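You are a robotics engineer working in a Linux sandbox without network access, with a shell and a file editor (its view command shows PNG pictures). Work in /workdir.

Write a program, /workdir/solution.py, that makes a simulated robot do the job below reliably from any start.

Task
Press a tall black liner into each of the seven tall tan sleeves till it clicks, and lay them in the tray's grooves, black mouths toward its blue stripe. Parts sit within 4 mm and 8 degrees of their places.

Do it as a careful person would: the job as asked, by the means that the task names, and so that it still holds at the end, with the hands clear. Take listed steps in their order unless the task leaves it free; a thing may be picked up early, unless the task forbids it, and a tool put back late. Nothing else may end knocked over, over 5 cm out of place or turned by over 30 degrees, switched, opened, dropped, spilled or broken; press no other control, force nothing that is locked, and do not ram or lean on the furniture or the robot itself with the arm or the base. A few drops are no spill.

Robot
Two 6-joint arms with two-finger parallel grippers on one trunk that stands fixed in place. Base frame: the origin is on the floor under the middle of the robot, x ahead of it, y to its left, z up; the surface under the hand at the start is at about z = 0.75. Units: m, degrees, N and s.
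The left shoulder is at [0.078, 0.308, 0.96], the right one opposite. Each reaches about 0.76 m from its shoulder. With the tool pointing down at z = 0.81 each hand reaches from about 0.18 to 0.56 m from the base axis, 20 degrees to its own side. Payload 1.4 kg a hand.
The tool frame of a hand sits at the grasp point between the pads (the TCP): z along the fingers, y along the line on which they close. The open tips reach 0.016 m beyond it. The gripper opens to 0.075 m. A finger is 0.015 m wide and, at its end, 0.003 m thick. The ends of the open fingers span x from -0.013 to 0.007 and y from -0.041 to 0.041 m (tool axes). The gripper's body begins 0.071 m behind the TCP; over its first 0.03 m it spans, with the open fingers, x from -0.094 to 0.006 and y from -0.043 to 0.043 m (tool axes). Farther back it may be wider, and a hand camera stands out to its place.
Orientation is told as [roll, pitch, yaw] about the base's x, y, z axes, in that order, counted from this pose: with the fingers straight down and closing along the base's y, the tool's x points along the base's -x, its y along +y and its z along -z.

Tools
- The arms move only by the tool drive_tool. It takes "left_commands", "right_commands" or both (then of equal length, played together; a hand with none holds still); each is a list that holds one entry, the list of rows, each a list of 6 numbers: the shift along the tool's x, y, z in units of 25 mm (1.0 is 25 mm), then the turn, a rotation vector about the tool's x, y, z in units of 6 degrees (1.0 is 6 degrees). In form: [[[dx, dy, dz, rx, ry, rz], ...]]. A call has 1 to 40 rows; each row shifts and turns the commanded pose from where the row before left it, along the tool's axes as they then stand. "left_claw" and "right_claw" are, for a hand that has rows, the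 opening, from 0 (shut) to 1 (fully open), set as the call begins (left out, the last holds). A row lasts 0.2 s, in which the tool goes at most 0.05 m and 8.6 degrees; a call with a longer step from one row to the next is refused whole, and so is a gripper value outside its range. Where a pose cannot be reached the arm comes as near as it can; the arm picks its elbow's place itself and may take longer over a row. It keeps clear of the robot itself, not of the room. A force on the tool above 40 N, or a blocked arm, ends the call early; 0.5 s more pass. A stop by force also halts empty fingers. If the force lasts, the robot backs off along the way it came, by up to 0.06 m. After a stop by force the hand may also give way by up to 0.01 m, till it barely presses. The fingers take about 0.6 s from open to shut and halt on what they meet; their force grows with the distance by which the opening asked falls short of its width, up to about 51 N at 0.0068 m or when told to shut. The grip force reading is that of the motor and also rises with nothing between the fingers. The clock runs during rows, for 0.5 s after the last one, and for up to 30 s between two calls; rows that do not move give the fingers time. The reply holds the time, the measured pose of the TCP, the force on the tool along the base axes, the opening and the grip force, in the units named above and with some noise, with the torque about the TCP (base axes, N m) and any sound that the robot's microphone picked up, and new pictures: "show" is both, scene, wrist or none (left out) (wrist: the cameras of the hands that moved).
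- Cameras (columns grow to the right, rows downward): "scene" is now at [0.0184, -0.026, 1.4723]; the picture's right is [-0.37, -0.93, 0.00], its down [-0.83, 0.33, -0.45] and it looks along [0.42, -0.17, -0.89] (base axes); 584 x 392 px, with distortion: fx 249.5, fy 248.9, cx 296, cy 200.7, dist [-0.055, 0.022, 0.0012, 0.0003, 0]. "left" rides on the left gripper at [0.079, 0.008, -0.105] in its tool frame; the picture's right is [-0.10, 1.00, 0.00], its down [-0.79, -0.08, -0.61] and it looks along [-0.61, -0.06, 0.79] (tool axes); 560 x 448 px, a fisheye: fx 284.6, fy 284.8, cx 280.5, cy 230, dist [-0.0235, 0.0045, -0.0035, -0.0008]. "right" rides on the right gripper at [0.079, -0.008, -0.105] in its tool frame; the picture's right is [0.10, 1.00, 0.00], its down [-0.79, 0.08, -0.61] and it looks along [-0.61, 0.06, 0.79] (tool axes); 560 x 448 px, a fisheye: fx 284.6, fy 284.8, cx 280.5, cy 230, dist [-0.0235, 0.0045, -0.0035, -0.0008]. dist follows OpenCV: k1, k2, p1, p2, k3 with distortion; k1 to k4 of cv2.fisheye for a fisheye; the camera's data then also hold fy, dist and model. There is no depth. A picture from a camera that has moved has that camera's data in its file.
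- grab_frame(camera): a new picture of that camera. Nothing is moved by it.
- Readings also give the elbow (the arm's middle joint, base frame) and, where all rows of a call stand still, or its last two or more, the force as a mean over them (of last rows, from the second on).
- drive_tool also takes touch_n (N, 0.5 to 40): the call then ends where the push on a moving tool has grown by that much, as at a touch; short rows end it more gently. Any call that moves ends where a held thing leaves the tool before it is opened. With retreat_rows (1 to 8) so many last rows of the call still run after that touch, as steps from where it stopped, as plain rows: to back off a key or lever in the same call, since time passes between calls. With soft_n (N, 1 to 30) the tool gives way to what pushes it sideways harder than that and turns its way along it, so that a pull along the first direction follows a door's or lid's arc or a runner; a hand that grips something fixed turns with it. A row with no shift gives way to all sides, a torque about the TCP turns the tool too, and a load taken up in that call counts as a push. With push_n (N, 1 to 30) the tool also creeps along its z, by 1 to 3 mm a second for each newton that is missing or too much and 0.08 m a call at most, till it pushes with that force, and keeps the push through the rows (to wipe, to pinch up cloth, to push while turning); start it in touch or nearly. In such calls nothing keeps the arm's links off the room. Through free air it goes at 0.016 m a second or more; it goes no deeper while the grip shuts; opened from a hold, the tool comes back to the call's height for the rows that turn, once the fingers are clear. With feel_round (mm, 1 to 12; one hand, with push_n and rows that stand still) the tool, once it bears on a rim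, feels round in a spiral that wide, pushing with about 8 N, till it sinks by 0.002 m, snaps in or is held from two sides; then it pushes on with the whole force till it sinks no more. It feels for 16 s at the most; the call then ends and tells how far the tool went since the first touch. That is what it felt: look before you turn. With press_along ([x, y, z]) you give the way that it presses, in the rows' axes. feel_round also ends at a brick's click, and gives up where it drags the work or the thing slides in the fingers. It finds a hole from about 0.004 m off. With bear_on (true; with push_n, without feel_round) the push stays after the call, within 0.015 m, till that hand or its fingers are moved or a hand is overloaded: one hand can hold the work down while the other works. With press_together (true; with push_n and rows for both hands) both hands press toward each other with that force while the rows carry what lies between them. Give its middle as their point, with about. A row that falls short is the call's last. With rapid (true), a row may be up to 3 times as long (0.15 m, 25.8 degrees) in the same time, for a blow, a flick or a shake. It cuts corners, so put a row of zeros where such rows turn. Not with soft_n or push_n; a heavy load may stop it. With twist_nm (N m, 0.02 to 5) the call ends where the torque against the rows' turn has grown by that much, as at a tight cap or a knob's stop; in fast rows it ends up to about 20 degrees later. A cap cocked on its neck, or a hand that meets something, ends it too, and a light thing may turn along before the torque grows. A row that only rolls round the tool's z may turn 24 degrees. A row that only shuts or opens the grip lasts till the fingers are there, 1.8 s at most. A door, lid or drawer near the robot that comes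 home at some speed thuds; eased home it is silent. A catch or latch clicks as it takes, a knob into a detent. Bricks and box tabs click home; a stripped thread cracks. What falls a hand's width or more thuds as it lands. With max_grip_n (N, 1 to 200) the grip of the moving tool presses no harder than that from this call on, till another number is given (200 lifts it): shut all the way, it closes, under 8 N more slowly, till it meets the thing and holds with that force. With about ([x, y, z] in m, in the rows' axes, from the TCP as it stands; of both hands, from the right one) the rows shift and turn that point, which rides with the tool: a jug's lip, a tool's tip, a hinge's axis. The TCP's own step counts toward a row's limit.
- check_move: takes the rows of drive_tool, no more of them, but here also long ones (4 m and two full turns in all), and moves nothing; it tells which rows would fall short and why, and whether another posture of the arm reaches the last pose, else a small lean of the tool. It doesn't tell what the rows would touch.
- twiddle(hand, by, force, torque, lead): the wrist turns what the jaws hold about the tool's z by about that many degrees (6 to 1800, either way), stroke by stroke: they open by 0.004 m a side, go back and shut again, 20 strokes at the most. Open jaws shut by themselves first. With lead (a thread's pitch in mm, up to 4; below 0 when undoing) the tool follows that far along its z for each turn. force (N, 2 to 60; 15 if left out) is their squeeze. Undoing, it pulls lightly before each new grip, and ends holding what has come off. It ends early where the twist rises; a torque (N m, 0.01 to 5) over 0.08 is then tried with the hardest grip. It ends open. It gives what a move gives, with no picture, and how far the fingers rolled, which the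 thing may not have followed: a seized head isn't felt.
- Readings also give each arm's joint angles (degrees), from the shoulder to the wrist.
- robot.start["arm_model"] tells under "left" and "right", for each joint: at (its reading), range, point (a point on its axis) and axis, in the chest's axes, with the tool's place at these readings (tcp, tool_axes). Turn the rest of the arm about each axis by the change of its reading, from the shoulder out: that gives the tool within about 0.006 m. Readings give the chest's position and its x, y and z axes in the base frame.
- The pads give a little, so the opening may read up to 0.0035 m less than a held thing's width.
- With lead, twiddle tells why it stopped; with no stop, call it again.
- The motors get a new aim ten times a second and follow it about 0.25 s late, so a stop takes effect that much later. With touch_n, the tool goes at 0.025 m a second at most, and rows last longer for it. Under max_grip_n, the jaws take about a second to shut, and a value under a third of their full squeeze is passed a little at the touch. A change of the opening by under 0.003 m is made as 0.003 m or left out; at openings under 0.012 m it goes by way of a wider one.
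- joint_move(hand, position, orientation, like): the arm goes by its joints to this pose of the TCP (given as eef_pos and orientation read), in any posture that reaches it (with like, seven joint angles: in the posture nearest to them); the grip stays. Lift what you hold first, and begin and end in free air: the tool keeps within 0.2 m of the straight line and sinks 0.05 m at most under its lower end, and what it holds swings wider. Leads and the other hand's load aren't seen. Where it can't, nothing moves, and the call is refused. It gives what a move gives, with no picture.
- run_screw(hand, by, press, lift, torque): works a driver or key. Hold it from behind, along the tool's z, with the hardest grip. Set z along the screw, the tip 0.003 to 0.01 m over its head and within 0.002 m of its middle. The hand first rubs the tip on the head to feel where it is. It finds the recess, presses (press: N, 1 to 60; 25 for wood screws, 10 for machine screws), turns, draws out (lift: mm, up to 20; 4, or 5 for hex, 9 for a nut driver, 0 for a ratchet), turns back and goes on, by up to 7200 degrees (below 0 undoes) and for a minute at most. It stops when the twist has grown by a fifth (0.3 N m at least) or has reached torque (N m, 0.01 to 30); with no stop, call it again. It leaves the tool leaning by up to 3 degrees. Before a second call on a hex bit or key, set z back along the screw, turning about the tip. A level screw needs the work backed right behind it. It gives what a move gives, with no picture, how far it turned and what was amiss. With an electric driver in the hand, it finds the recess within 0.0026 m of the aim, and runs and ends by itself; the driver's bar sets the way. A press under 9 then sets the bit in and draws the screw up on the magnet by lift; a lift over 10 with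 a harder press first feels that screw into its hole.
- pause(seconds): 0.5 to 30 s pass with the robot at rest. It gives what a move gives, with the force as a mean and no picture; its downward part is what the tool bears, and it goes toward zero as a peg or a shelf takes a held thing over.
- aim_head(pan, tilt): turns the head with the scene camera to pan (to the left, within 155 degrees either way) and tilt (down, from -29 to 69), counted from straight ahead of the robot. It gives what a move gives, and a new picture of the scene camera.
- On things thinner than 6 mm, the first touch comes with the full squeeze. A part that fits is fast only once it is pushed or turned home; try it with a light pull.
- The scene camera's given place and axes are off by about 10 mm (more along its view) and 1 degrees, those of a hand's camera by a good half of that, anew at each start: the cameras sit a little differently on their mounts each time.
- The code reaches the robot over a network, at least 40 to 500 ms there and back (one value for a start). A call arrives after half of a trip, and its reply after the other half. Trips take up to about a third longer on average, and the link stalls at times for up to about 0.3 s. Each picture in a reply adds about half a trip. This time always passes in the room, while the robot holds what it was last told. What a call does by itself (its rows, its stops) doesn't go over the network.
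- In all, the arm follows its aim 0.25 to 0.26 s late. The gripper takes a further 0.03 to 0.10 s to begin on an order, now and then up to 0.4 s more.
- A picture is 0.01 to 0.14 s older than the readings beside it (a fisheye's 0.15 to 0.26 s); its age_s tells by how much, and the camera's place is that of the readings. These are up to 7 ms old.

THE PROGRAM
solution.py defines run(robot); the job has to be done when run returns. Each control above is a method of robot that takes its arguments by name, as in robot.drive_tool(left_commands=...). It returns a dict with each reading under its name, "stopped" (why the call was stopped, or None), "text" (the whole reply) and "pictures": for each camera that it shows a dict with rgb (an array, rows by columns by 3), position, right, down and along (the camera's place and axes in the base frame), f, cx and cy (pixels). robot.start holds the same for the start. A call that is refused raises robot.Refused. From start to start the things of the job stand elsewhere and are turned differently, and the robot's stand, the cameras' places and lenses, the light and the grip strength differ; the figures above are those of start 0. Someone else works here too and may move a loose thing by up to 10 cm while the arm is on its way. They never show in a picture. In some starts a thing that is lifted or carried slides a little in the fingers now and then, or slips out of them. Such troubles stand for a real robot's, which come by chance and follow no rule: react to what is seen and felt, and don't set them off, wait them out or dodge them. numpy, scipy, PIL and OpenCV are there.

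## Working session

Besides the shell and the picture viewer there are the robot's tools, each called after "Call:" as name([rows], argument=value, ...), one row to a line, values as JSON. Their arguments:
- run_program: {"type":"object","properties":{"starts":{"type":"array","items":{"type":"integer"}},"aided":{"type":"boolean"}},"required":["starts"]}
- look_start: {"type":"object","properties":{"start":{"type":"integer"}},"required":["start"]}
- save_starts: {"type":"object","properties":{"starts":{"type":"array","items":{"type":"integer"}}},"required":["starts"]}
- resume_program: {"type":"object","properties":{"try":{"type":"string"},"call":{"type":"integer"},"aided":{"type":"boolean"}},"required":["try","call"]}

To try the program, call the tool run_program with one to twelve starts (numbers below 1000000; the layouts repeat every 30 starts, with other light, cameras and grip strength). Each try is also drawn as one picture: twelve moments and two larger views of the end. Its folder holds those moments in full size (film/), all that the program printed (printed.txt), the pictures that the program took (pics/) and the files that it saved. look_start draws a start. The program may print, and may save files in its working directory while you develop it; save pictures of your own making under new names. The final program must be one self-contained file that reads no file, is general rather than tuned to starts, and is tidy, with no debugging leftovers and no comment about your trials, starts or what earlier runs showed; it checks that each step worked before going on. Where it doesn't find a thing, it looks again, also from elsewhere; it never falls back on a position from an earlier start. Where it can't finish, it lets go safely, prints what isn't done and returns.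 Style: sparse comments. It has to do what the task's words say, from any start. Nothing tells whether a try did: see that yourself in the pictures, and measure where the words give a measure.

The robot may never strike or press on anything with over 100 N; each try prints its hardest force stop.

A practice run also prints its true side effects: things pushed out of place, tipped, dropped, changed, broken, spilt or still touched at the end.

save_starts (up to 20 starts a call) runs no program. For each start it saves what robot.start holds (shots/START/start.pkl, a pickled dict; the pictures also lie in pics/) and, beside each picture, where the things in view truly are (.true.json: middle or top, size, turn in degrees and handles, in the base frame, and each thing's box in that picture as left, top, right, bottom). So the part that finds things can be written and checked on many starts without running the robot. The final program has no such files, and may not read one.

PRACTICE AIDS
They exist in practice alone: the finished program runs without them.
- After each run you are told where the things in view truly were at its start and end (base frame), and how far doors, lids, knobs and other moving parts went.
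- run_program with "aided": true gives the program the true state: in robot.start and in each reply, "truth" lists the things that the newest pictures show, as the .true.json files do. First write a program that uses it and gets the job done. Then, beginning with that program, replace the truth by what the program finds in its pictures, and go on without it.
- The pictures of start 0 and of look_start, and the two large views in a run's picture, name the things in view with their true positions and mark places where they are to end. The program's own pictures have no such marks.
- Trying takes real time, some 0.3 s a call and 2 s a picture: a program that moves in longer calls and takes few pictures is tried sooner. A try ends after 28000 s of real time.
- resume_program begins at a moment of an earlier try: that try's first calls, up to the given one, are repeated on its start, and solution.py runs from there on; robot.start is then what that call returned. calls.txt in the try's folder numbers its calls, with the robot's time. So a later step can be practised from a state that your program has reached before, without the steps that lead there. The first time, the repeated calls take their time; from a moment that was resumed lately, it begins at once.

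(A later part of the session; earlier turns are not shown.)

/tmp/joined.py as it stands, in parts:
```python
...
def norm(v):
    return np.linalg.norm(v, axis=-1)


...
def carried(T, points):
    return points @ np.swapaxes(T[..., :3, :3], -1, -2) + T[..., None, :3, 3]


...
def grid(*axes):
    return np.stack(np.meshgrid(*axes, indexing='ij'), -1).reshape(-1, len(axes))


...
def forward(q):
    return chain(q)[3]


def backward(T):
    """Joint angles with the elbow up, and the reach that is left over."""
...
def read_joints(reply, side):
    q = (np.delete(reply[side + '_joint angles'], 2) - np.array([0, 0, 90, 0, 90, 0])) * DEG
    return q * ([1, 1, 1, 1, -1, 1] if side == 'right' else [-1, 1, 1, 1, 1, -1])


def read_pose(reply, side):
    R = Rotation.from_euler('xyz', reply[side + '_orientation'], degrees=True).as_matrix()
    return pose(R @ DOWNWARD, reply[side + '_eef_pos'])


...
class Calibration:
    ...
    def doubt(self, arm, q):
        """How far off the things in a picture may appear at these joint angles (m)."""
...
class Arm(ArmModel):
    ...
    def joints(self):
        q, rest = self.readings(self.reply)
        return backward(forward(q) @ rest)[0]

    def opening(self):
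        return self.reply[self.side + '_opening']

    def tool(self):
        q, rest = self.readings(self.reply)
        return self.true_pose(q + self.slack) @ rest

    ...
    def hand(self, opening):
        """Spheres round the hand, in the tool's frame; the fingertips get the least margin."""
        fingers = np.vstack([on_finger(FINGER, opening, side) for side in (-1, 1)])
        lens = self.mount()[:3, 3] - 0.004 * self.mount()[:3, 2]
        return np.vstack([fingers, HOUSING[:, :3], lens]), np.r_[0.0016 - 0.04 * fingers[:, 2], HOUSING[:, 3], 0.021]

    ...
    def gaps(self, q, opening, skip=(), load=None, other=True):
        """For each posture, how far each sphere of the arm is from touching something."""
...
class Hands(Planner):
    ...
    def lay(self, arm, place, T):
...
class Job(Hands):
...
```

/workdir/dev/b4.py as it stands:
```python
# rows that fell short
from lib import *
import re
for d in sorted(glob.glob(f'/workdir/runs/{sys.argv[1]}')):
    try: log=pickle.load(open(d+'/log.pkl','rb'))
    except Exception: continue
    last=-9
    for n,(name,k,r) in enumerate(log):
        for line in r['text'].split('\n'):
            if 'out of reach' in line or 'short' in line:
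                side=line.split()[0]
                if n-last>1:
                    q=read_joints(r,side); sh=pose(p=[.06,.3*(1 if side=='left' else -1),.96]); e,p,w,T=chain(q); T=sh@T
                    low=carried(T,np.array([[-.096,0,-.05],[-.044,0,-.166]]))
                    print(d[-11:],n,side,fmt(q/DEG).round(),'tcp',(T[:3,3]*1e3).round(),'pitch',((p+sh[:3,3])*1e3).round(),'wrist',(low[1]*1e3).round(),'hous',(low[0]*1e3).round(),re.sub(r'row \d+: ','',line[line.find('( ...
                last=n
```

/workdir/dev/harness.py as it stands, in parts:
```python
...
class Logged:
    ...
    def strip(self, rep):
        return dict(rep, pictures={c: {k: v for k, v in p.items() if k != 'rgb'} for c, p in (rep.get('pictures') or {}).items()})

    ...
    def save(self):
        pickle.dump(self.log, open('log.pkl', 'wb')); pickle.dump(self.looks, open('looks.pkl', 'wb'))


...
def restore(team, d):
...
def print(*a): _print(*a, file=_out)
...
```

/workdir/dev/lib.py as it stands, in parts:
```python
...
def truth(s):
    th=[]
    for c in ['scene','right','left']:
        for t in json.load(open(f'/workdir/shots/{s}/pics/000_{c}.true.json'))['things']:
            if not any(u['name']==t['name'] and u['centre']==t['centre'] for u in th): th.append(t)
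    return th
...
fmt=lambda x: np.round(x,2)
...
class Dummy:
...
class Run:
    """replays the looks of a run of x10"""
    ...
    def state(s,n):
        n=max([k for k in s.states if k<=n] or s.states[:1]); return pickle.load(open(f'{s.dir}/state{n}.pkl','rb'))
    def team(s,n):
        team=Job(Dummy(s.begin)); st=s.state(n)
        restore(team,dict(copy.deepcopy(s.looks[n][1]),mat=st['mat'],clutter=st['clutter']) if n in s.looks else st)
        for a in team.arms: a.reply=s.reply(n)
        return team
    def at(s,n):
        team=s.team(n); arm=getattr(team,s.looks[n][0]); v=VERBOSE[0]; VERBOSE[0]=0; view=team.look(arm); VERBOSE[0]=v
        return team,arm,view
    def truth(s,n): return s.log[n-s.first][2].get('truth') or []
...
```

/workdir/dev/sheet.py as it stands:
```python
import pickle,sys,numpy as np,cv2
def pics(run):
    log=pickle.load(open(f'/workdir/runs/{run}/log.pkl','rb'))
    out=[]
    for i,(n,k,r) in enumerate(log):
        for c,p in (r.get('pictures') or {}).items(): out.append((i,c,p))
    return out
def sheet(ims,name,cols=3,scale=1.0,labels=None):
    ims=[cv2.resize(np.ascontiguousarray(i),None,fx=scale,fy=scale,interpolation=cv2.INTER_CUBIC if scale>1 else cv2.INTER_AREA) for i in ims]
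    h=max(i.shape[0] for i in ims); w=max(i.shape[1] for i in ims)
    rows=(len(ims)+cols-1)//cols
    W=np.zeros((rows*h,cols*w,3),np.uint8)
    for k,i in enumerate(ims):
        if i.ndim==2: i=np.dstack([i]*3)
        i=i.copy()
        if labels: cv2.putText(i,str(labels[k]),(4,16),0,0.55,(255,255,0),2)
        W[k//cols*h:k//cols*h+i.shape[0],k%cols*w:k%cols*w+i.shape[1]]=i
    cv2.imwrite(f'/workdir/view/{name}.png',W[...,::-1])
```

View /workdir/view/a.png

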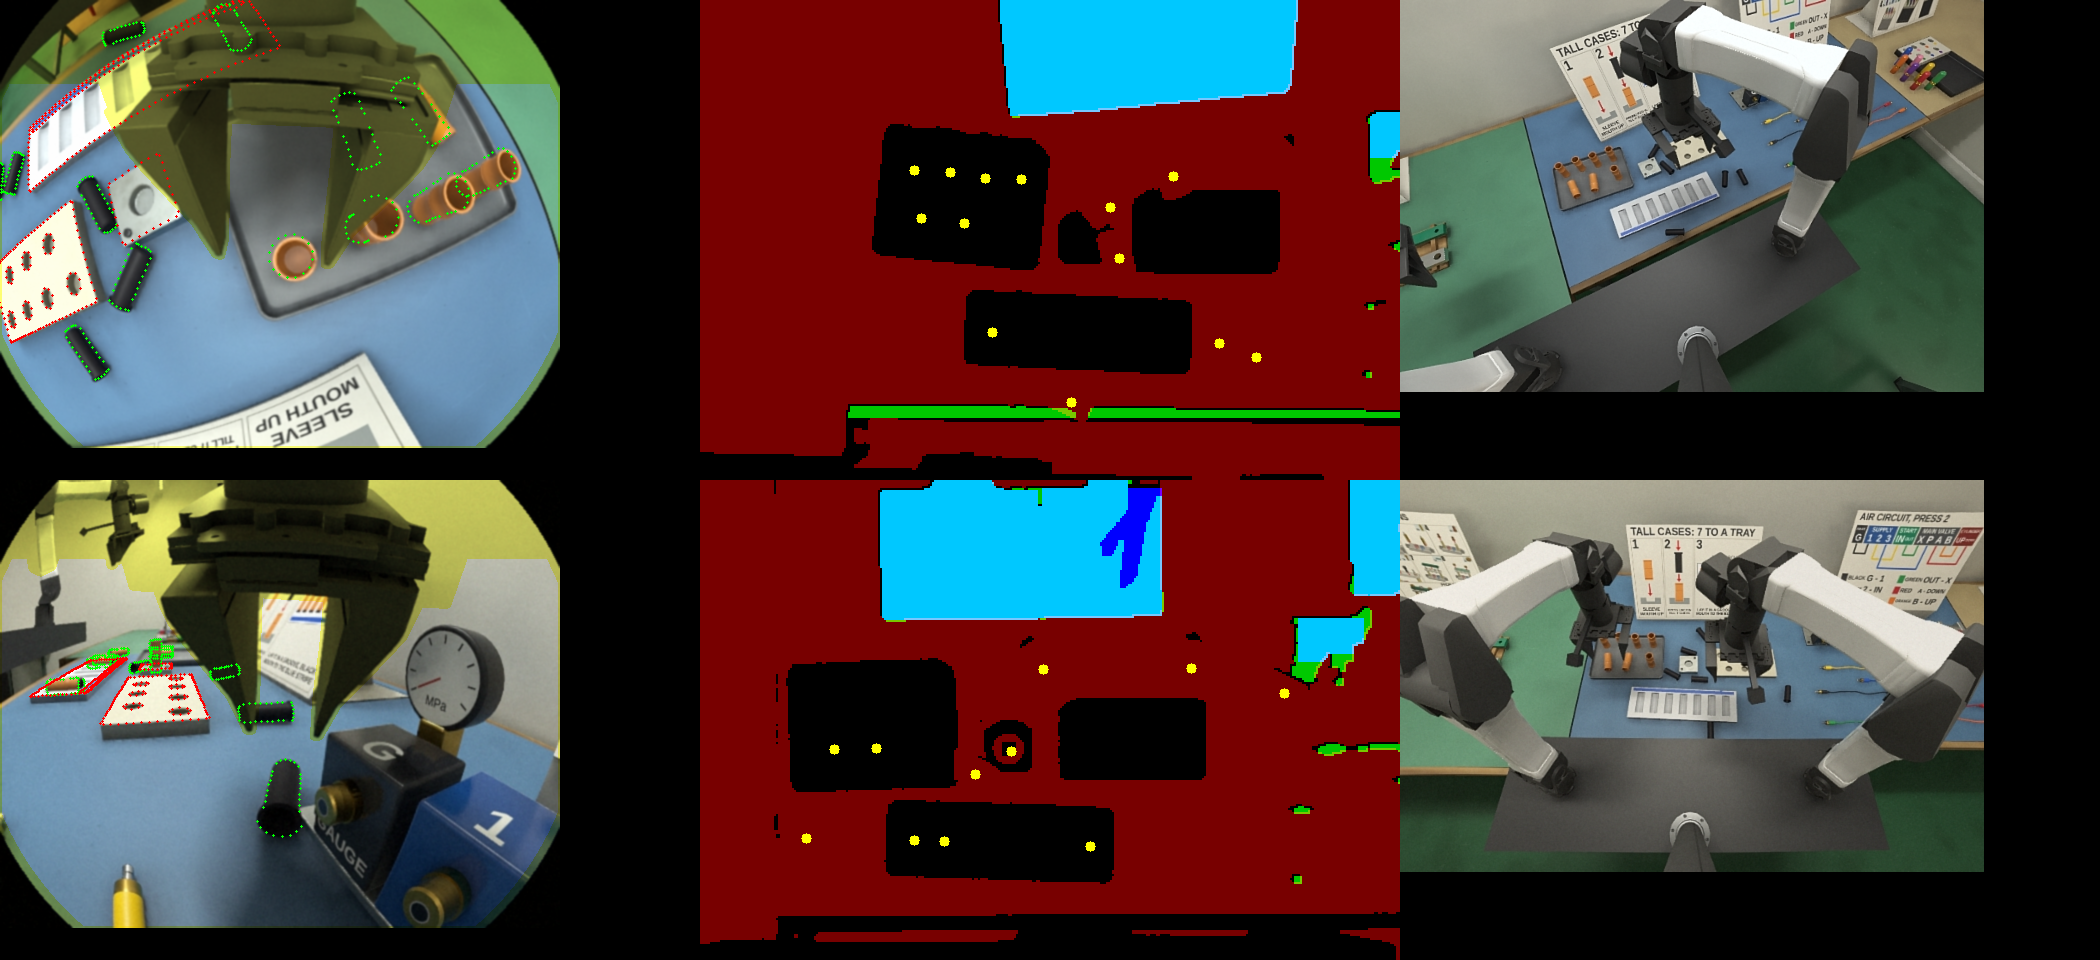

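```bash
cd /workdir/dev; cat > q3.py <<'E'
from lib import *
for s,n0,ns in ((2022,107,range(107,114)),(2027,395,range(395,402))):
    R=Run(f'032_start{s}'); team,arm,v=R.at(n0); room=team.room
    tgt=min(room.parts,key=lambda p:norm(p.centre-arm.tool()[:3,3]))
    print('target',tgt.centre*1e3, 'doubt',team.calibration.doubt(arm,v.joints))
    for n in ns:
        for a in team.arms: a.reply=R.log[n][2]
        q=arm.joints()+arm.slack
        g=arm.gaps(q[None],arm.opening(),(),other=False)[0]; pts,rad=arm.hand(arm.opening())
        k=np.argsort(g)[:3]
        P=carried(arm.tool(),pts)
        print(n,fmt(arm.tool()[:3,3]*1e3),round(arm.opening(),3),[(int(i),round(g[i]*1e3,1),fmt(pts[i]*1e3).round().tolist(),fmt(P[i]*1e3).round().tolist()) for i in k if i<len(pts)], 'lens',fmt(P[-1]*1e3).round(),round(g[len(pts)-1]*1e3))
    for n in (n0,ns[-1]+2,ns[-1]+3):
        print(n,[(t['name'][-6:],t['centre'],t['tilt']) for t in R.truth(n) if norm(np.array(t['centre'])-tgt.centre)<.1])
E
OMP_NUM_THREADS=1 python q3.py
```

```text
target [570.84  -2.72 782.85] doubt 0.0007774141146448187
107 [557.47  -3.78 839.5 ] 0.051 [(2, np.float64(11.9), [-4.0, -26.0, 16.0], [574.0, 16.0, 823.0]), (0, np.float64(13.6), [-4.0, -29.0, 16.0], [575.0, 18.0, 823.0]), (7, np.float64(14.5), [-8.0, -26.0, 12.0], [569.0, 18.0, 824.0])] lens [576.   4. 971.] 69
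108 [571.77   7.34 841.75] 0.034 [(89, np.float64(12.5), [-4.0, 20.0, 16.0], [566.0, -12.0, 825.0]), (91, np.float64(12.6), [-4.0, 17.0, 16.0], [568.0, -9.0, 825.0]), (93, np.float64(13.8), [-8.0, 21.0, 12.0], [561.0, -10.0, 827.0])] lens [583.   8. 975.] 62
109 [572.15   4.12 828.1 ] 0.034 [(91, np.float64(-0.9), [-4.0, 17.0, 16.0], [568.0, -13.0, 812.0]), (96, np.float64(0.4), [-8.0, 17.0, 12.0], [564.0, -10.0, 813.0]), (89, np.float64(0.9), [-4.0, 20.0, 16.0], [567.0, -15.0, 812.0])] lens [583.   6. 961.] 62
110 [571.92   2.28 825.73] 0.035 [(96, np.float64(-0.4), [-8.0, 17.0, 12.0], [563.0, -12.0, 811.0]), (91, np.float64(0.3), [-4.0, 17.0, 16.0], [568.0, -15.0, 810.0]), (101, np.float64(1.2), [-12.0, 17.0, 8.0], [559.0, -10.0, 812.0])] lens [581.   6. 959.] 64
111 [571.44   1.44 823.54] 0.035 [(96, np.float64(0.6), [-8.0, 17.0, 12.0], [563.0, -13.0, 809.0]), (91, np.float64(1.3), [-4.0, 17.0, 16.0], [568.0, -16.0, 808.0]), (101, np.float64(2.0), [-12.0, 17.0, 8.0], [558.0, -11.0, 810.0])] lens [580.   7. 957.] 65
112 [571.34  -2.79 818.3 ] 0.035 [(96, np.float64(4.4), [-8.0, 17.0, 12.0], [562.0, -18.0, 804.0]), (101, np.float64(4.9), [-12.0, 17.0, 8.0], [558.0, -15.0, 805.0]), (7, np.float64(4.9), [-8.0, -17.0, 12.0], [580.0, 12.0, 804.0])] lens [583.   3. 951.] 62
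113 [574.33  13.89 818.15] 0.034 [(91, np.float64(-11.3), [-4.0, 17.0, 16.0], [571.0, -3.0, 802.0]), (89, np.float64(-9.4), [-4.0, 20.0, 16.0], [569.0, -5.0, 801.0]), (96, np.float64(-7.5), [-8.0, 17.0, 12.0], [566.0, -0.0, 803.0])] lens [581.  14. 951.] 64
107 [('sleeve', [0.576, 0.06, 0.783], 0), ('sleeve', [0.574, 0.006, 0.783], 0)]
115 [('sleeve', [0.577, 0.063, 0.783], 0), ('sleeve', [0.523, 0.056, 0.766], 90)]
116 [('sleeve', [0.577, 0.063, 0.783], 0), ('sleeve', [0.523, 0.056, 0.766], 90)]
target [ 519.83 -396.99  760.58] doubt 0.0008713098203073725
395 [ 512.09 -407.49  818.58] 0.031 [(179, np.float64(9.9), [-88.0, -37.0, -84.0], [555.0, -405.0, 938.0]), (186, np.float64(10.5), [-58.0, -37.0, -72.0], [547.0, -420.0, 911.0]), (81, np.float64(10.8), [-57.0, -40.0, -62.0], [553.0, -417.0, 902.0])] lens [ 460. -527.  858.] 75
396 [ 513.34 -407.7   807.8 ] 0.031 [(179, np.float64(9.2), [-88.0, -37.0, -84.0], [555.0, -406.0, 928.0]), (186, np.float64(10.2), [-58.0, -37.0, -72.0], [548.0, -421.0, 900.0]), (81, np.float64(10.2), [-57.0, -40.0, -62.0], [553.0, -418.0, 892.0])] lens [ 460. -527.  846.] 64
397 [ 519.02 -404.1   801.05] 0.03 [(186, np.float64(7.6), [-58.0, -37.0, -72.0], [550.0, -420.0, 894.0]), (81, np.float64(7.6), [-57.0, -40.0, -62.0], [556.0, -416.0, 886.0]), (179, np.float64(8.3), [-88.0, -37.0, -84.0], [557.0, -406.0, 922.0])] lens [ 465. -525.  834.] 53
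398 [ 520.04 -403.76  798.68] 0.03 [(186, np.float64(6.6), [-58.0, -37.0, -72.0], [552.0, -419.0, 892.0]), (81, np.float64(7.1), [-57.0, -40.0, -62.0], [557.0, -415.0, 884.0]), (179, np.float64(8.7), [-88.0, -37.0, -84.0], [558.0, -405.0, 920.0])] lens [ 467. -524.  833.] 53
399 [ 520.45 -404.05  796.86] 0.03 [(186, np.float64(5.9), [-58.0, -37.0, -72.0], [552.0, -419.0, 890.0]), (81, np.float64(6.5), [-57.0, -40.0, -62.0], [558.0, -416.0, 882.0]), (179, np.float64(8.1), [-88.0, -37.0, -84.0], [559.0, -405.0, 918.0])] lens [ 467. -524.  831.] 51
400 [ 520.66 -403.93  793.83] 0.03 [(186, np.float64(5.8), [-58.0, -37.0, -72.0], [552.0, -420.0, 887.0]), (81, np.float64(6.4), [-57.0, -40.0, -62.0], [558.0, -416.0, 879.0]), (92, np.float64(6.9), [7.0, 15.0, 16.0], [510.0, -393.0, 777.0])] lens [ 467. -525.  827.] 48
401 [ 519.4  -403.81  788.53] 0.03 [(92, np.float64(3.7), [7.0, 15.0, 16.0], [508.0, -393.0, 771.0]), (97, np.float64(5.7), [7.0, 15.0, 12.0], [507.0, -396.0, 775.0]), (90, np.float64(6.0), [7.0, 18.0, 16.0], [506.0, -392.0, 771.0])] lens [ 467. -524.  823.] 43
395 [(' liner', [0.516, -0.399, 0.761], 88)]
403 [(' liner', [0.478, -0.376, 0.761], 88)]
404 [(' liner', [0.478, -0.376, 0.761], 88)]
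```

```bash
cd /workdir/dev; OMP_NUM_THREADS=1 python b4.py '0[23][0-9]_start*' 2>&1 | grep -v "^02[0-6]" | cut -c1-220 | tail -40
```

```text
/026_start3 81 right [ 54.  16.  42.   3. -34.  41.] tcp [322. -53. 819.] pitch [ 220.  -78. 1036.] wrist [241. -49. 971.] hous [358. -45. 921.] the arm would meet the robot's body; short by 0.01 m and 1.0 degrees)
/026_start3 289 right [ 56.  23.  28.  15. -28.  47.] tcp [319.  -5. 819.] pitch [ 242.  -33. 1048.] wrist [258.  -8. 980.] hous [368.  -3. 915.] the arm would meet the robot's body; short by 0.004 m and 0.0 degrees)
/026_start3 381 right [ 42.   4.  59.  -9. -27.  29.] tcp [ 322. -137.  818.] pitch [ 209. -163. 1030.] wrist [ 241. -135.  969.] hous [ 358. -130.  920.] the arm would meet the robot's body; short by 0.01 m and 1.0 degr
027_start12 383 left [-65.  41.   8.  18.  37. -54.] tcp [323. -89. 793.] pitch [ 230.  -60. 1013.] wrist [243. -86. 945.] hous [359. -92. 895.] the arm would meet the robot's body; short by 0.005 m and 0.0 degrees)
027_start12 685 left [-70.  72. -62.  58.  34. -63.] tcp [ 321. -232.  832.] pitch [ 240. -191. 1057.] wrist [ 249. -217.  988.] hous [ 363. -226.  931.] the arm would meet the robot's body; short by 0.006 m and 2.0 degr
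027_start16 109 right [ 50.  11.  50.  -3. -32.  37.] tcp [323. -89. 819.] pitch [ 214. -116. 1033.] wrist [239. -86. 969.] hous [357. -83. 922.] the arm would meet the robot's body; short by 0.006 m and 1.0 degrees)
027_start16 256 right [ 59.  24.  31.  10. -37.  46.] tcp [322.  -7. 818.] pitch [ 223.  -27. 1036.] wrist [240.  -0. 969.] hous [357.   2. 920.] the arm would meet the robot's body; short by 0.005 m and 1.0 degrees)
027_start16 499 right [ 55.  18.  40.   5. -36.  41.] tcp [322. -50. 819.] pitch [ 220.  -69. 1035.] wrist [240. -41. 969.] hous [357. -39. 921.] the arm would meet the robot's body; short by 0.008 m and 2.0 degrees)
027_start16 622 right [ 59.  24.  32.   9. -37.  45.] tcp [323.  -7. 819.] pitch [ 222.  -30. 1035.] wrist [239.  -2. 968.] hous [357.   2. 921.] the arm would meet the robot's body; short by 0.005 m and 1.0 degrees)
027_start16 776 right [ 59.  24.  32.   9. -37.  45.] tcp [323.  -9. 818.] pitch [ 222.  -31. 1034.] wrist [239.  -3. 968.] hous [357.   1. 920.] the arm would meet the robot's body; short by 0.003 m and 2.0 degrees)
027_start16 778 right [ 59.  24.  32.   9. -37.  45.] tcp [323.  -9. 818.] pitch [ 222.  -31. 1034.] wrist [239.  -3. 968.] hous [357.   1. 920.] the arm would meet the robot's body; short by 0.008 m and 2.0 degrees)
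/027_start6 558 left [-56.  20.  42.   0.  36. -50.] tcp [323.  40. 808.] pitch [ 218.   69. 1023.] wrist [238.  40. 957.] hous [356.  45. 911.] the arm would meet the robot's body; short by 0.004 m and 0.0 degrees)
/028_start6 26 left [-37.  89. -75.  54.  20. 117.] tcp [624. -11. 769.] pitch [487. -25. 962.] wrist [509. -42. 893.] hous [527. -60. 768.] joint 6 at its end (1 is at the shoulder); short by 0.0 m and 0.0 degr
1_start2029 661 left [-24.  -1.  72. -22.  18. -20.] tcp [322. 220. 802.] pitch [ 197.  238. 1010.] wrist [241. 218. 953.] hous [358. 221. 904.] the arm would meet the robot's body; short by 0.01 m and 0.0 degrees)
2_start2022 283 left [-59.  24.  33.   5.  34. -43.] tcp [321.   1. 815.] pitch [ 221.   33. 1031.] wrist [239.   3. 966.] hous [356.  -7. 917.] the arm would meet the robot's body; short by 0.01 m and 1.0 degrees)
2_start2022 298 left [-64.  35.  11.  21.  36. -52.] tcp [322. -75. 820.] pitch [ 230.  -47. 1041.] wrist [243. -73. 972.] hous [359. -79. 922.] the arm would meet the robot's body; short by 0.003 m and 0.0 degrees)
2_start2022 314 left [-68.  48. -12.  36.  44. -55.] tcp [ 323. -121.  822.] pitch [ 225. -117. 1038.] wrist [ 233. -138.  967.] hous [ 353. -138.  925.] the arm would meet the robot's body; short by 0.003 m and 0.0 degr
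2_start2022 316 left [-68.  48. -12.  36.  44. -55.] tcp [ 323. -121.  822.] pitch [ 225. -117. 1038.] wrist [ 233. -138.  967.] hous [ 353. -138.  925.] the arm would meet the robot's body; short by 0.009 m and 0.0 degr
2_start2022 916 left [-63.  38.   4.  29.  30. -54.] tcp [318. -86. 823.] pitch [ 244.  -60. 1053.] wrist [256. -83. 983.] hous [366. -90. 920.] the arm would meet the robot's body; short by 0.004 m and 0.0 degrees)
2_start2022 931 left [-63.  38.   4.  28.  30. -54.] tcp [318. -83. 813.] pitch [ 246.  -60. 1044.] wrist [257. -82. 974.] hous [367. -87. 910.] the arm would meet the robot's body; short by 0.006 m and 0.0 degrees)
```

```bash
cd /workdir/dev; cat > q4.py <<'E'
from lib import *
rows=[]
for d in sorted(glob.glob('/workdir/runs/027_*')+glob.glob('/workdir/runs/03[012]_*')):
    try: log=pickle.load(open(d+'/log.pkl','rb'))
    except Exception: continue
    for n,(name,k,r) in enumerate(log):
        if k.get('max_grip_n'):
            side='left' if 'left_commands' in k else 'right'
            m=n-1
            while side+'_claw' not in log[m][1]: m-=1
            P=[np.array(log[j][2][side+'_eef_pos'])*1e3 for j in range(m,n)]
            q=read_joints(r,side); sp=backward(forward(q))[1]
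            rows.append((norm((P[0]-P[-1])[:2]),norm((P[1]-P[-1])[:2]),norm((P[2]-P[-1])[:2]),(P[0]-P[-1])[2],sp*1e3,d[-13:],n))
a=np.array([r[:5] for r in rows]); print(len(a))
for k in range(5): print(k,np.percentile(a[:,k],[1,10,50,90,97,99,100]))
for r in sorted(rows,key=lambda r:-r[0])[:15]: print(fmt(np.array(r[:5])),r[5:])
for lo,hi in ((0,10),(10,15),(15,20),(20,30),(30,60),(60,400)):
    m=(a[:,4]>lo)&(a[:,4]<=hi)
    if m.any(): print(lo,hi,m.sum(),np.percentile(a[m,0],[50,90,100]),np.percentile(a[m,1],[50,90,100]))
E
OMP_NUM_THREADS=1 python q4.py
```

```text
1493
0 [0.2  0.57 1.42 2.82 3.83 4.47 7.  ]
1 [0.14 0.54 1.44 2.9  3.61 4.32 7.1 ]
2 [0.2  0.54 1.48 2.86 3.61 4.36 6.05]
3 [24.19 27.6  29.8  31.88 32.92 34.1  45.5 ]
4 [ 13.66  37.97 123.73 275.4  307.48 333.73 378.85]
[ 7.    0.86  1.8  45.5   7.41] ('031_start2022', 100)
[ 6.71  2.86  6.05 26.7  29.5 ] ('031_start2029', 611)
[ 5.99  1.72  0.67 22.3  19.3 ] ('032_start2022', 772)
[ 5.18  4.    0.9  23.6  49.76] ('031_start2001', 360)
[ 5.15  0.76  4.12 27.8  65.21] ('031_start2008', 546)
[ 5.1   5.77  3.9  29.   67.42] ('032_start2001', 564)
[ 5.06  3.31  1.06 20.5  19.3 ] ('031_start2016', 462)
[ 5.02  3.23  3.5  27.2  58.38] ('ns/027_start7', 436)
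[ 4.88  2.94  1.48 24.2  19.18] ('s/027_start12', 606)
[  4.87   1.82   4.43  29.9  244.94] ('032_start2001', 422)
[ 4.72  2.11  1.77 23.4  29.8 ] ('s/027_start15', 325)
[ 4.7   2.04  4.67 24.6  52.89] ('030_start1011', 350)
[  4.6    3.62   2.63  18.3  284.2 ] ('030_start1017', 304)
[ 4.53  1.94  3.21 25.7  63.91] ('030_start1020', 642)
[ 4.48  7.1   2.42 23.7  21.04] ('031_start2022', 473)
0 10 3 [2.77 6.16 7.  ] [1.58 3.65 4.16]
10 15 17 [1.48 3.09 3.61] [1.61 3.56 4.58]
15 20 22 [2.46 4.83 5.99] [1.87 3.58 5.17]
20 30 54 [1.84 4.05 6.71] [1.66 3.33 7.1 ]
30 60 264 [1.61 3.17 5.18] [1.5  2.89 4.39]
60 400 1133 [1.36 2.61 5.15] [1.42 2.85 6.24]
```

```bash
cd /workdir/dev; cat > q5.py <<'E'
from lib import *
for d in sorted(glob.glob('/workdir/runs/027_*')+glob.glob('/workdir/runs/03[012]_*')):
    try: log=pickle.load(open(d+'/log.pkl','rb'))
    except Exception: continue
    R=None; last=-9
    for n,(name,k,r) in enumerate(log):
        for line in r['text'].split('\n'):
            if "robot's body" in line:
                side=line.split()[0]
                if n-last>1:
                    R=R or Run(d.split('/')[-1]); team=Job(Dummy(R.begin)); restore(team,R.state(n)); arm=getattr(team,side)
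                    for a in team.arms: a.reply=r
                    q=arm.joints(); T=read_pose(r,side)
                    g=arm.gaps(q[None],arm.opening(),other=False)[0]; pts,rad=arm.hand(arm.opening())
                    lens=carried(T,pts[-1:])[0]; nom=carried(T,np.array([[0.079,0,-0.105]]))[0]
                    print(d[-13:],n,side,'gap lens',round(g[len(pts)-1]*1e3,1),'lens tool',fmt(pts[-1]*1e3).round(),'lens',(lens*1e3).round(),'nom',(nom*1e3).round(1),'z',fmt(T[:3,2]),'y',fmt(T[:3,1]), 'start nom',fmt(arm.nominal_mount[:3,3]*1e3).round())
                last=n
E
OMP_NUM_THREADS=1 python q5.py
```

```text
s/027_start12 383 left gap lens -2.2 lens tool [  80.    5. -103.] lens [194. -77. 815.] nom [193.4 -82.  817. ] z [ 0.68 -0.03 -0.74] y [0.05 1.   0.01] start nom [  79.    7. -104.]
s/027_start12 685 left gap lens -3.0 lens tool [  80.    5. -103.] lens [ 193. -220.  860.] nom [ 192.7 -224.7  862.5] z [ 0.63 -0.09 -0.77] y [ 0.04  1.   -0.08] start nom [  79.    7. -104.]
s/027_start16 109 right gap lens 5.7 lens tool [  71.  -16. -101.] lens [ 202. -109.  844.] nom [193.3 -94.  840.5] z [ 0.69 -0.   -0.72] y [-0.04  1.   -0.05] start nom [  79.   -7. -106.]
s/027_start16 256 right gap lens 5.6 lens tool [  71.  -16. -101.] lens [202. -26. 843.] nom [192.6 -11.1 840. ] z [ 0.69 -0.02 -0.72] y [-0.05  1.   -0.07] start nom [  79.   -7. -106.]
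s/027_start16 499 right gap lens 6.3 lens tool [  71.  -16. -101.] lens [203. -71. 845.] nom [193.  -55.7 840.7] z [ 0.69 -0.03 -0.72] y [-0.06  0.99 -0.09] start nom [  79.   -7. -106.]
s/027_start16 622 right gap lens 6.3 lens tool [  71.  -16. -101.] lens [203. -29. 843.] nom [192.9 -13.9 839.3] z [ 0.7  -0.   -0.72] y [-0.06  1.   -0.07] start nom [  79.   -7. -106.]
s/027_start16 776 right gap lens 7.3 lens tool [  71.  -16. -101.] lens [204. -32. 843.] nom [193.8 -16.3 838.7] z [ 0.7  -0.01 -0.72] y [-0.06  1.   -0.08] start nom [  79.   -7. -106.]
s/027_start16 778 right gap lens 7.2 lens tool [  71.  -16. -101.] lens [204. -32. 843.] nom [193.7 -16.3 838.7] z [ 0.7  -0.01 -0.72] y [-0.06  1.   -0.08] start nom [  79.   -7. -106.]
ns/027_start6 558 left gap lens -5.4 lens tool [  81.    8. -105.] lens [191.  41. 826.] nom [193.1  33.7 828. ] z [ 0.7   0.01 -0.71] y [-0.05  1.   -0.03] start nom [  80.    9. -105.]
031_start2029 661 left gap lens 4.7 lens tool [ 77.   6. -95.] lens [201. 223. 818.] nom [192.7 217.  824.8] z [ 0.68  0.02 -0.73] y [-0.03  1.    0.  ] start nom [  78.    7. -105.]
032_start2022 283 left gap lens 8.0 lens tool [ 78.   8. -90.] lens [204.  21. 827.] nom [192.3  13.9 837. ] z [ 0.69 -0.04 -0.73] y [0.11 0.99 0.04] start nom [  80.    9. -105.]
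032_start2022 298 left gap lens 8.7 lens tool [ 78.   8. -90.] lens [205. -59. 834.] nom [193.5 -66.4 844.6] z [ 0.67 -0.02 -0.74] y [0.06 1.   0.03] start nom [  80.    9. -105.]
032_start2022 314 left gap lens 8.8 lens tool [ 78.   8. -90.] lens [ 205. -107.  829.] nom [ 193.  -115.8  838. ] z [ 0.72  0.06 -0.69] y [0.06 0.99 0.15] start nom [  80.    9. -105.]
032_start2022 316 left gap lens 8.7 lens tool [ 78.   8. -90.] lens [ 205. -107.  830.] nom [ 192.9 -115.9  838.1] z [ 0.72  0.06 -0.69] y [0.06 0.99 0.15] start nom [  80.    9. -105.]
032_start2022 916 left gap lens 6.5 lens tool [ 78.   8. -90.] lens [203. -71. 850.] nom [192.6 -78.8 861.3] z [ 0.59 -0.03 -0.81] y [0.06 1.   0.  ] start nom [  80.    9. -105.]
032_start2022 931 left gap lens 6.5 lens tool [ 78.   8. -90.] lens [203. -68. 841.] nom [192.6 -75.7 853.1] z [ 0.58 -0.02 -0.81] y [0.06 1.   0.02] start nom [  80.    9. -105.]
```

```bash
cd /workdir; for s in "2015 276" "2030 676" "2003 236" "2018 572" "2033 594" "2003 822" "2027 596"; do set -- $s; echo "=== $s"; awk -v n=$2 '/^\[[0-9]+\]/{c=substr($1,2)+0} c>n-7 && c<=n' runs/032_start$1/out.txt | cut -c1-170 | tail -9; done
```

```text
=== 2015 276
[270] look right {} [0.0, 0.0, 0.0, 0.0, 0.0, 0.0] 
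[270] held 1.0 [0.68, 1.0] [-2.34, -0.18, 20.5] [0.71, 0.01, -0.7] 2.3
[273] down [-0.98, -1.73, -2.82]
[276] look right {} [0.0, 0.0, 0.0, 0.0, 0.0, 0.0] 
[276] not confirmed [1.0, 0.19] [2203.72, 2965.0]
the case did not stay where it was put; looking again
=== 2030 676
[673] down [0.01, 0.91, -0.09]
[676] look right {1: 23} [0.01, -0.0, -0.01, -0.01, -0.02, -0.01] 
[676] not confirmed [1.0, 0.0] [-1668.58, 2698.0]
the case did not stay where it was put; looking again
=== 2003 236
[230] look left {0: 179, 1: 61, 2: 7} [0.18, -0.05, -0.06, -0.11, 0.07, -0.18] 
[230] held 0.76 [0.58, 0.76] [-5.86, 0.01, 11.2] [0.94, -0.0, 0.34] 9.86
[233] down [-0.92, -0.66, 1.56]
[236] look left {1: 103, 2: 9, 0: 199} [0.02, -0.04, -0.06, -0.03, -0.01, -0.07] 
something on the table has been moved; looking again
=== 2018 572
[566] look left {0: 195, 1: 35} [0.09, -0.04, -0.01, 0.05, 0.04, -0.02] 
[566] held 1.0 [0.5, 1.0] [-14.84, -0.04, 9.44] [0.99, 0.01, 0.17] 4.33
[569] down [-0.13, 0.57, 0.98]
[572] look left {1: 50, 0: 198} [0.06, 0.01, -0.01, -0.06, 0.0, -0.06] 
something on the table has been moved; looking again
=== 2033 594
[588] look left {0: 198, 1: 72} [0.07, -0.03, -0.04, -0.08, 0.04, -0.12] 
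[588] held 0.75 [0.67, 0.75] [-3.09, 0.01, 11.21] [0.94, 0.0, 0.34] 9.63
[591] down [-2.8, 0.74, 0.22]
[594] look left {1: 108, 0: 201} [-0.04, 0.01, -0.02, -0.06, 0.02, -0.01] 
something on the table has been moved; looking again
=== 2003 822
[818] entry [-4.63, 0.02, 4.31] [-2.19, -1.8, -2.37] [-0.03, 0.16, -5.59] [1.79, -1.74, -10.28] [1.6, -1.88, -10.38]
[821] look right {2: 27} [0.03, 0.04, 0.01, 0.04, -0.01, 0.01] 
[821] confirmed sleeve [0.73, 1.0] [-0.2, 0.16, 0.32] 0.3 0.3 
--- step at call 821 clock 2118.2 cpu 108
[821] fetch 9.72 right liner [417.56, -94.95, 760.58] [-0.96, -0.27, 0.06] grip [-1.0, -0.0, -0.0] [15.0, 0.0, 14.5] 0.02 [23.7, 48.7, -5.2, 43.91, 17.24, 8.98]
[822] look right {0: 137, 1: 98, 2: 26} [0.02, -0.04, -0.04, 0.01, 0.06, 0.05] 
[822] not confirmed [1.0, 0.53] [1923.69, 2141.0]
the liner is not where it was; looking again
=== 2027 596
[591] entry [-4.2, -1.07, 4.62] [-2.31, 0.05, -0.75] [-0.18, -0.59, -3.51] [0.08, 0.39, -8.12] [-0.85, 0.62, -8.52]
[594] look left {0: 164, 1: 133, 2: 26} [0.16, 0.01, 0.09, 0.14, -0.13, 0.18] 
[594] confirmed sleeve [0.64, 0.93] [-0.1, -0.19, 0.13] 0.3 0.97 
--- step at call 594 clock 1621.9 cpu 94
[594] fetch 7.5 right liner [397.91, 65.77, 760.46] [-0.51, -0.86, 0.03] grip [-0.87, -0.0, -0.5] [10.86, 0.0, -3.3] 0.02 [45.86, 47.16, -1.01, 16.28, 7.86, -11.17]
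[596] look right {0: 98, 2: 27} [-0.14, -0.0, -0.01, -0.02, 0.06, -0.04] 
[596] not confirmed [1.0, 0.57] [2926.0, 2927.0]
the liner is not where it was; looking again
```

```bash
cd /workdir/dev; cat > q6.py <<'E'
from lib import *
for d in sorted(glob.glob('/workdir/runs/027_*')+glob.glob('/workdir/runs/03[12]_*')):
    try: log=pickle.load(open(d+'/log.pkl','rb'))
    except Exception: continue
    out=[]
    for name in ('striped','liner rack','grey sleeve'):
        last=None
        for n,(_,k,r) in enumerate(log):
            for t in r.get('truth') or []:
                if t['name'].startswith(name):
                    x=np.r_[np.array(t['centre'][:2])*1e3,t['yaw']]
                    if last is not None and (np.abs(x-last)>[2.5,2.5,1.5]).any(): out.append((name[:4],n,(x-last).round().tolist()))
                    if last is None or (np.abs(x-last)>[2.5,2.5,1.5]).any(): last=x
    if out: print(d[-13:],out)
E
OMP_NUM_THREADS=1 python q6.py; cd ..; for s in "2003 236" "2018 572" "2033 594"; do set -- $s; awk -v n=$2 '/^\[[0-9]+\]/{c=substr($1,2)+0} c>n-12 && c<=n+2' runs/032_start$1/out.txt | cut -c1-170 | grep -v "held\|truth"; done
```

```text
s/027_start10 [('stri', 425, [2.0, 3.0, -1.0]), ('stri', 600, [1.0, -4.0, 1.0])]
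s/027_start11 [('stri', 446, [0.0, 4.0, 0.0])]
s/027_start15 [('stri', 314, [-1.0, -3.0, 0.0]), ('stri', 418, [-1.0, -3.0, 0.0])]
s/027_start17 [('stri', 390, [-1.0, -3.0, 0.0])]
s/027_start18 [('stri', 603, [-1.0, -3.0, 0.0]), ('stri', 693, [0.0, 3.0, 0.0])]
ns/027_start6 [('stri', 176, [0.0, -5.0, 0.0])]
031_start2001 [('stri', 198, [1.0, -3.0, 0.0])]
031_start2005 [('stri', 101, [0.0, -4.0, 0.0])]
031_start2008 [('stri', 527, [-2.0, -3.0, -1.0])]
031_start2022 [('stri', 540, [-6.0, 0.0, 1.0]), ('line', 541, [-39.0, -170.0, 1.0]), ('grey', 861, [1.0, 5.0, -1.0]), ('grey', 866, [0.0, 5.0, 0.0])]
031_start2033 [('stri', 572, [-1.0, -4.0, 0.0]), ('stri', 883, [-1.0, -3.0, 0.0])]
032_start2003 [('stri', 110, [-1.0, -3.0, 0.0]), ('stri', 234, [0.0, 4.0, 0.0])]
032_start2005 [('stri', 883, [-1.0, 4.0, 0.0])]
032_start2007 [('stri', 514, [0.0, 3.0, 0.0])]
032_start2011 [('stri', 782, [-1.0, -3.0, 0.0])]
032_start2015 [('stri', 298, [-1.0, -3.0, 0.0]), ('stri', 644, [0.0, -3.0, 0.0])]
032_start2018 [('stri', 115, [0.0, -4.0, 0.0]), ('stri', 570, [-2.0, -5.0, 0.0])]
032_start2024 [('stri', 577, [-1.0, -3.0, 0.0])]
032_start2027 [('stri', 708, [-1.0, -4.0, 0.0])]
032_start2030 [('stri', 590, [-1.0, 5.0, 0.0])]
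032_start2033 [('stri', 592, [-1.0, 4.0, 0.0]), ('stri', 702, [-1.0, -3.0, 0.0])]
[226] down [0.04, -0.18, -0.75]
[227] closed 0.02
[228] look left {} [0.0, 0.0, 0.0, 0.0, 0.0, 0.0] 
--- step at call 228 clock 597.7 cpu 34
[228] deliver 1.12 [286.83, 110.83, 769.5] [-1.0, 0.02, 0.0] [-28.32, 44.24, 7.87, 58.03, -11.85, -26.35]
[229] look left {0: 199, 1: 97, 2: 11} [0.24, -0.07, -0.1, -0.11, 0.04, -0.19] 
[230] look left {0: 179, 1: 61, 2: 7} [0.18, -0.05, -0.06, -0.11, 0.07, -0.18] 
[233] down [-0.92, -0.66, 1.56]
[236] look left {1: 103, 2: 9, 0: 199} [0.02, -0.04, -0.06, -0.03, -0.01, -0.07] 
something on the table has been moved; looking again
[562] down [-0.47, 0.62, -0.89]
[563] closed 0.02
[564] look left {0: 97} [0.02, -0.02, -0.04, -0.08, 0.01, -0.07] 
--- step at call 564 clock 1473.3 cpu 86
[564] deliver 1.3 [249.18, -31.2, 769.5] [-1.0, -0.07, 0.0] [-53.66, 43.91, 2.92, 49.1, -7.45, -59.53]
[565] look left {0: 197, 1: 49} [0.14, -0.03, -0.01, 0.04, 0.1, -0.04] 
[566] look left {0: 195, 1: 35} [0.09, -0.04, -0.01, 0.05, 0.04, -0.02] 
[569] down [-0.13, 0.57, 0.98]
[572] look left {1: 50, 0: 198} [0.06, 0.01, -0.01, -0.06, 0.0, -0.06] 
something on the table has been moved; looking again
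[584] down [-1.49, -0.11, -1.43]
[585] closed 0.02
[586] look left {} [0.0, 0.0, 0.0, 0.0, 0.0, 0.0] 
--- step at call 586 clock 1592.2 cpu 90
[586] deliver 1.31 [284.94, 70.21, 769.5] [-1.0, 0.02, 0.0] [-33.35, 48.38, 0.47, 60.86, -13.87, -31.48]
[587] look left {0: 199, 1: 97} [0.11, -0.04, -0.06, -0.1, 0.05, -0.12] 
[588] look left {0: 198, 1: 72} [0.07, -0.03, -0.04, -0.08, 0.04, -0.12] 
[591] down [-2.8, 0.74, 0.22]
[594] look left {1: 108, 0: 201} [-0.04, 0.01, -0.02, -0.06, 0.02, -0.01] 
something on the table has been moved; looking again
```

```bash
cd /workdir/dev; cat > q7.py <<'E'
from lib import *
import re
rows=[]
for d in sorted(glob.glob('/workdir/runs/027_*')+glob.glob('/workdir/runs/03[12]_*')):
    try: R=Run(d.split('/')[-1])
    except Exception as e: continue
    lines=open(d+'/out.txt').read().split('\n')
    team=Job(Dummy(R.begin))
    tray=False
    for l in lines:
        m=re.match(r'\[(\d+)\] (\w+)',l)
        if not m: continue
        n,what=int(m[1]),m[2]
        if what=='deliver': tray='769.5]' in l
        if what=='fetch': tray=False
        if what=='down' and tray:
            tray=False
            if n+3 not in R.looks: continue
            side,dd=R.looks[n+3]; restore(team,dict(copy.deepcopy(dd),mat=None,clutter=None)); arm=getattr(team,side); arm.reply=R.log[n][2]
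            T=arm.tool(); w=arm.opening()/2
            low=lambda xs: carried(T,grid(xs,[-w-.003,w+.003],[.016]))[:,2].min()*1e3
            g=lambda k:[np.array(t['centre'][:2])*1e3 for t in R.truth(k) if t['name'].startswith('striped')]
            a,b,c=g(n-3),g(n),g(n+2)
            if not(a and b and c): continue
            f=np.array(R.log[n][2][side+'_ft_force'])
            rows.append((np.degrees(np.arcsin(T[2,0])),low([-.004,.007]),low([-.013,.007]),norm(b[0]-a[0]),norm(c[0]-b[0]),f[2],np.degrees(np.arcsin(T[2,1]))))
a=np.array(rows); print(len(a)); np.save('/tmp/lay.npy',a)
for lo,hi in ((-90,-35),(-35,-25),(-25,-15),(-15,-5),(-5,5),(5,15),(15,25),(25,35),(35,90)):
    m=(a[:,0]>lo)&(a[:,0]<=hi)
    if m.any(): print(lo,hi,m.sum(),'low',np.percentile(a[m,1],[10,50,90]),'low13',np.percentile(a[m,2],[10,50,90]),'shift before',a[m,3].mean().round(2),'after',a[m,4].mean().round(2),(a[m,4]>1.5).mean().round(2))
for k in (1,2):
  for lo in range(752,770,1):
    m=(a[:,k]>lo)&(a[:,k]<=lo+1)
    if m.any(): print(k,lo,m.sum(),a[m,3].mean().round(2),a[m,4].mean().round(2),(a[m,4]>1.5).mean().round(2))
E
OMP_NUM_THREADS=1 python q7.py
```

```text
252
-90 -35 27 low [762.98 765.22 798.83] low13 [762.98 765.22 798.83] shift before 0.0 after 0.22 0.07
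-15 -5 12 low [ 763.78  765.06 1033.41] low13 [ 763.78  765.06 1033.41] shift before 0.0 after 0.17 0.0
-5 5 1 low [763.53 763.53 763.53] low13 [763.42 763.42 763.42] shift before 0.0 after 0.0 0.0
5 15 19 low [763.65 764.02 766.32] low13 [762.08 762.49 764.75] shift before 0.05 after 0.63 0.05
15 25 121 low [763.79 764.24 764.96] low13 [760.74 761.22 761.95] shift before 0.04 after 1.11 0.31
25 35 64 low [764.14 764.49 765.3 ] low13 [759.66 760.02 760.91] shift before 0.15 after 0.78 0.09
35 90 8 low [764.22 764.98 767.66] low13 [758.67 759.41 762.09] shift before 0.48 after 0.5 0.12
1 762 3 0.0 0.0 0.0
1 763 43 0.05 1.04 0.23
1 764 151 0.08 0.99 0.23
1 765 31 0.1 0.45 0.13
1 766 10 0.14 0.0 0.0
1 767 1 0.0 0.0 0.0
1 768 1 1.41 0.0 0.0
1 769 1 0.0 0.0 0.0
2 758 2 0.0 1.5 0.5
2 759 36 0.19 0.88 0.08
2 760 59 0.1 0.93 0.22
2 761 83 0.07 1.09 0.3
2 762 27 0.0 0.74 0.15
2 763 12 0.12 0.58 0.17
2 764 11 0.0 0.09 0.0
2 765 9 0.0 0.0 0.0
2 766 2 0.0 0.0 0.0
```

```bash
cd /workdir/dev; cat g1.py; OMP_NUM_THREADS=1 python g1.py 032 | tail -16 | cut -c1-250; cat > q8.py <<'E'
import re,glob
tot=0
for d in sorted(glob.glob('/workdir/runs/02[67]_*')+glob.glob('/workdir/runs/03[12]_*')):
    tray=False
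    for l in open(d+'/out.txt'):
        m=re.match(r'\[(\d+)\] (\w+)',l)
        if not m: continue
        n,what=int(m[1]),m[2]
        if what=='deliver': tray='769.5]' in l; looks=[]
        if what=='fetch': tray=False
        if what=='look' and tray: looks.append(l.strip()[:50])
        if what=='down' and tray:
            tray=False; tot+=1
            if any('0: ' not in x.replace('10: ','') for x in looks[-2:]): print(d[-13:],looks)
print(tot)
E
python q8.py
```

```text
# the cases in the tray's frame at the end, from the truth
from lib import *
for d in sorted(glob.glob(f'/workdir/runs/{sys.argv[1]}*')):
    log=pickle.load(open(d+'/log.pkl','rb')); rows={}; trays=[]
    for n,k,r in log:
        th=r.get('truth') or []; tray=[t for t in th if t['name'].startswith('striped')]
        for t in tray[:1]:
            trays.append([*t['centre'][:2],t['yaw']]); T=inverse(pose(about(UP,t['yaw']*DEG),t['centre']))
            for s in th:
                p=carried(T,np.array([s['centre']]))[0]*1e3
                if 'sleeve' in s['name'] and 'tall' in s['name'] and abs(p[0])<165 and abs(p[1])<30 and p[2]<16: rows[round(p[0]/44)]=f'{p[0]-44*round(p[0]/44):.0f}/{p[1]:.1f}'+(f'/t{s["tilt"]}' if s['tilt']!=90 else '')
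    print(d[-10:],fmt((np.array(trays[-1])-trays[0])*[1e3,1e3,1]),[rows[k] for k in sorted(rows)])
_start2001 [0. 2. 0.] ['-0/1.9', '-0/0.6', '1/0.3', '0/0.0', '1/-0.4', '0/-0.6', '0/0.1']
_start2003 [-2.  2.  0.] ['0/0.0', '1/-1.0', '0/-1.0', '0/0.0', '0/1.0', '0/0.0', '1/2.0']
_start2005 [-1.  4.  0.] ['1/0.7', '-0/2.5', '-0/1.2', '1/0.0', '1/0.8', '1/-0.4', '1/-1.7']
_start2007 [-1.  4.  0.] ['0/0.5', '-0/-0.7', '1/1.2', '-0/2.0', '0/-0.1', '0/-0.3', '-1/0.5']
_start2011 [-1. -3.  0.] ['-0/0.9', '0/2.6', '0/1.3', '0/0.0', '0/0.7', '-1/0.4', '-1/-0.9']
_start2015 [-2. -8.  0.] ['-1/1.3', '-1/0.6', '-1/1.8', '-1/2.0', '-1/1.2', '-1/2.5', '-1/3.7']
_start2018 [-2. -7.  0.] ['1/0.2', '1/0.1', '1/0.0', '1/1.9', '1/0.9', '0/0.8', '1/2.8']
_start2022 [ 1. -2.  0.] ['-0/0.4', '-1/0.9', '-0/0.5', '-0/1.0', '0/-0.5', '-1/-1.0', '0/0.6']
_start2024 [-1. -4.  0.] ['1/1.1', '1/1.0', '1/-0.2', '1/1.9', '1/0.6', '1/0.6', '1/1.5']
_start2027 [-2. -4.  0.] ['-0/-0.6', '1/1.0', '1/-0.5', '0/0.0', '0/-0.5', '0/-0.9', '0/-0.4']
_start2030 [-2.  7.  0.] ['-0/2.5', '-0/0.7', '-0/-0.1', '-1/1.1', '0/-0.8', '-1/0.4', '-0/0.5']
_start2033 [-2.  1.  0.] ['1/0.0', '0/2.0', '0/0.0', '1/1.0', '1/0.0', '1/1.0', '-0/1.0']
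ns/027_start7 ['[726] look right {0: 37, 1: 97, 2: 8} [-0.15, -0.0', '[727] look right {1: 87} [-0.1, -0.08, -0.05, 0.05']
031_start2019 ['[430] look right {0: 199, 1: 95} [-0.13, -0.01, -0', '[431] look right {1: 83} [-0.08, -0.02, -0.02, 0.0']
031_start2029 ['[573] look right {0: 155} [-0.08, 0.02, -0.01, -0.', '[574] look right {} [0.0, 0.0, 0.0, 0.0, 0.0, 0.0]']
306
```

```bash
cd /workdir; python - <<'E'
import json
d=json.load(open('shots/0/pics/000_scene.true.json'))
print(d.keys())
for k,v in d.items():
    if k!='things': print(k,str(v)[:1500])
for t in d['things']:
    if 'tray' in t['name']: print(t)
E
ls start0 start0/pics runs/030_start1009 | head -40; grep -v "^\[" runs/030_start1009/printed.txt | head -20
```

```text
dict_keys(['time_s', 'things'])
time_s 0.0
{'name': 'striped grooved tray', 'centre': [0.238, -0.129, 0.756], 'size': [0.33, 0.1, 0.012], 'yaw': -91.0, 'tilt': 0, 'foot_top_z': [0.75, 0.762], 'box': [235, 206, 352, 275]}
runs/030_start1009:
calls.txt
film
film.png
log.pkl
looks.pkl
out.txt
pics
printed.txt
solution.py
state100.pkl
state112.pkl
state120.pkl
state154.pkl
state163.pkl
state171.pkl
state184.pkl
state20.pkl
state200.pkl
state207.pkl
state216.pkl
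state225.pkl
state238.pkl
state246.pkl
state259.pkl
state273.pkl
state282.pkl
state29.pkl
state291.pkl
state300.pkl
state311.pkl
state321.pkl
state329.pkl
state338.pkl
state349.pkl
state360.pkl
state369.pkl
state378.pkl
state387.pkl
state39.pkl
```

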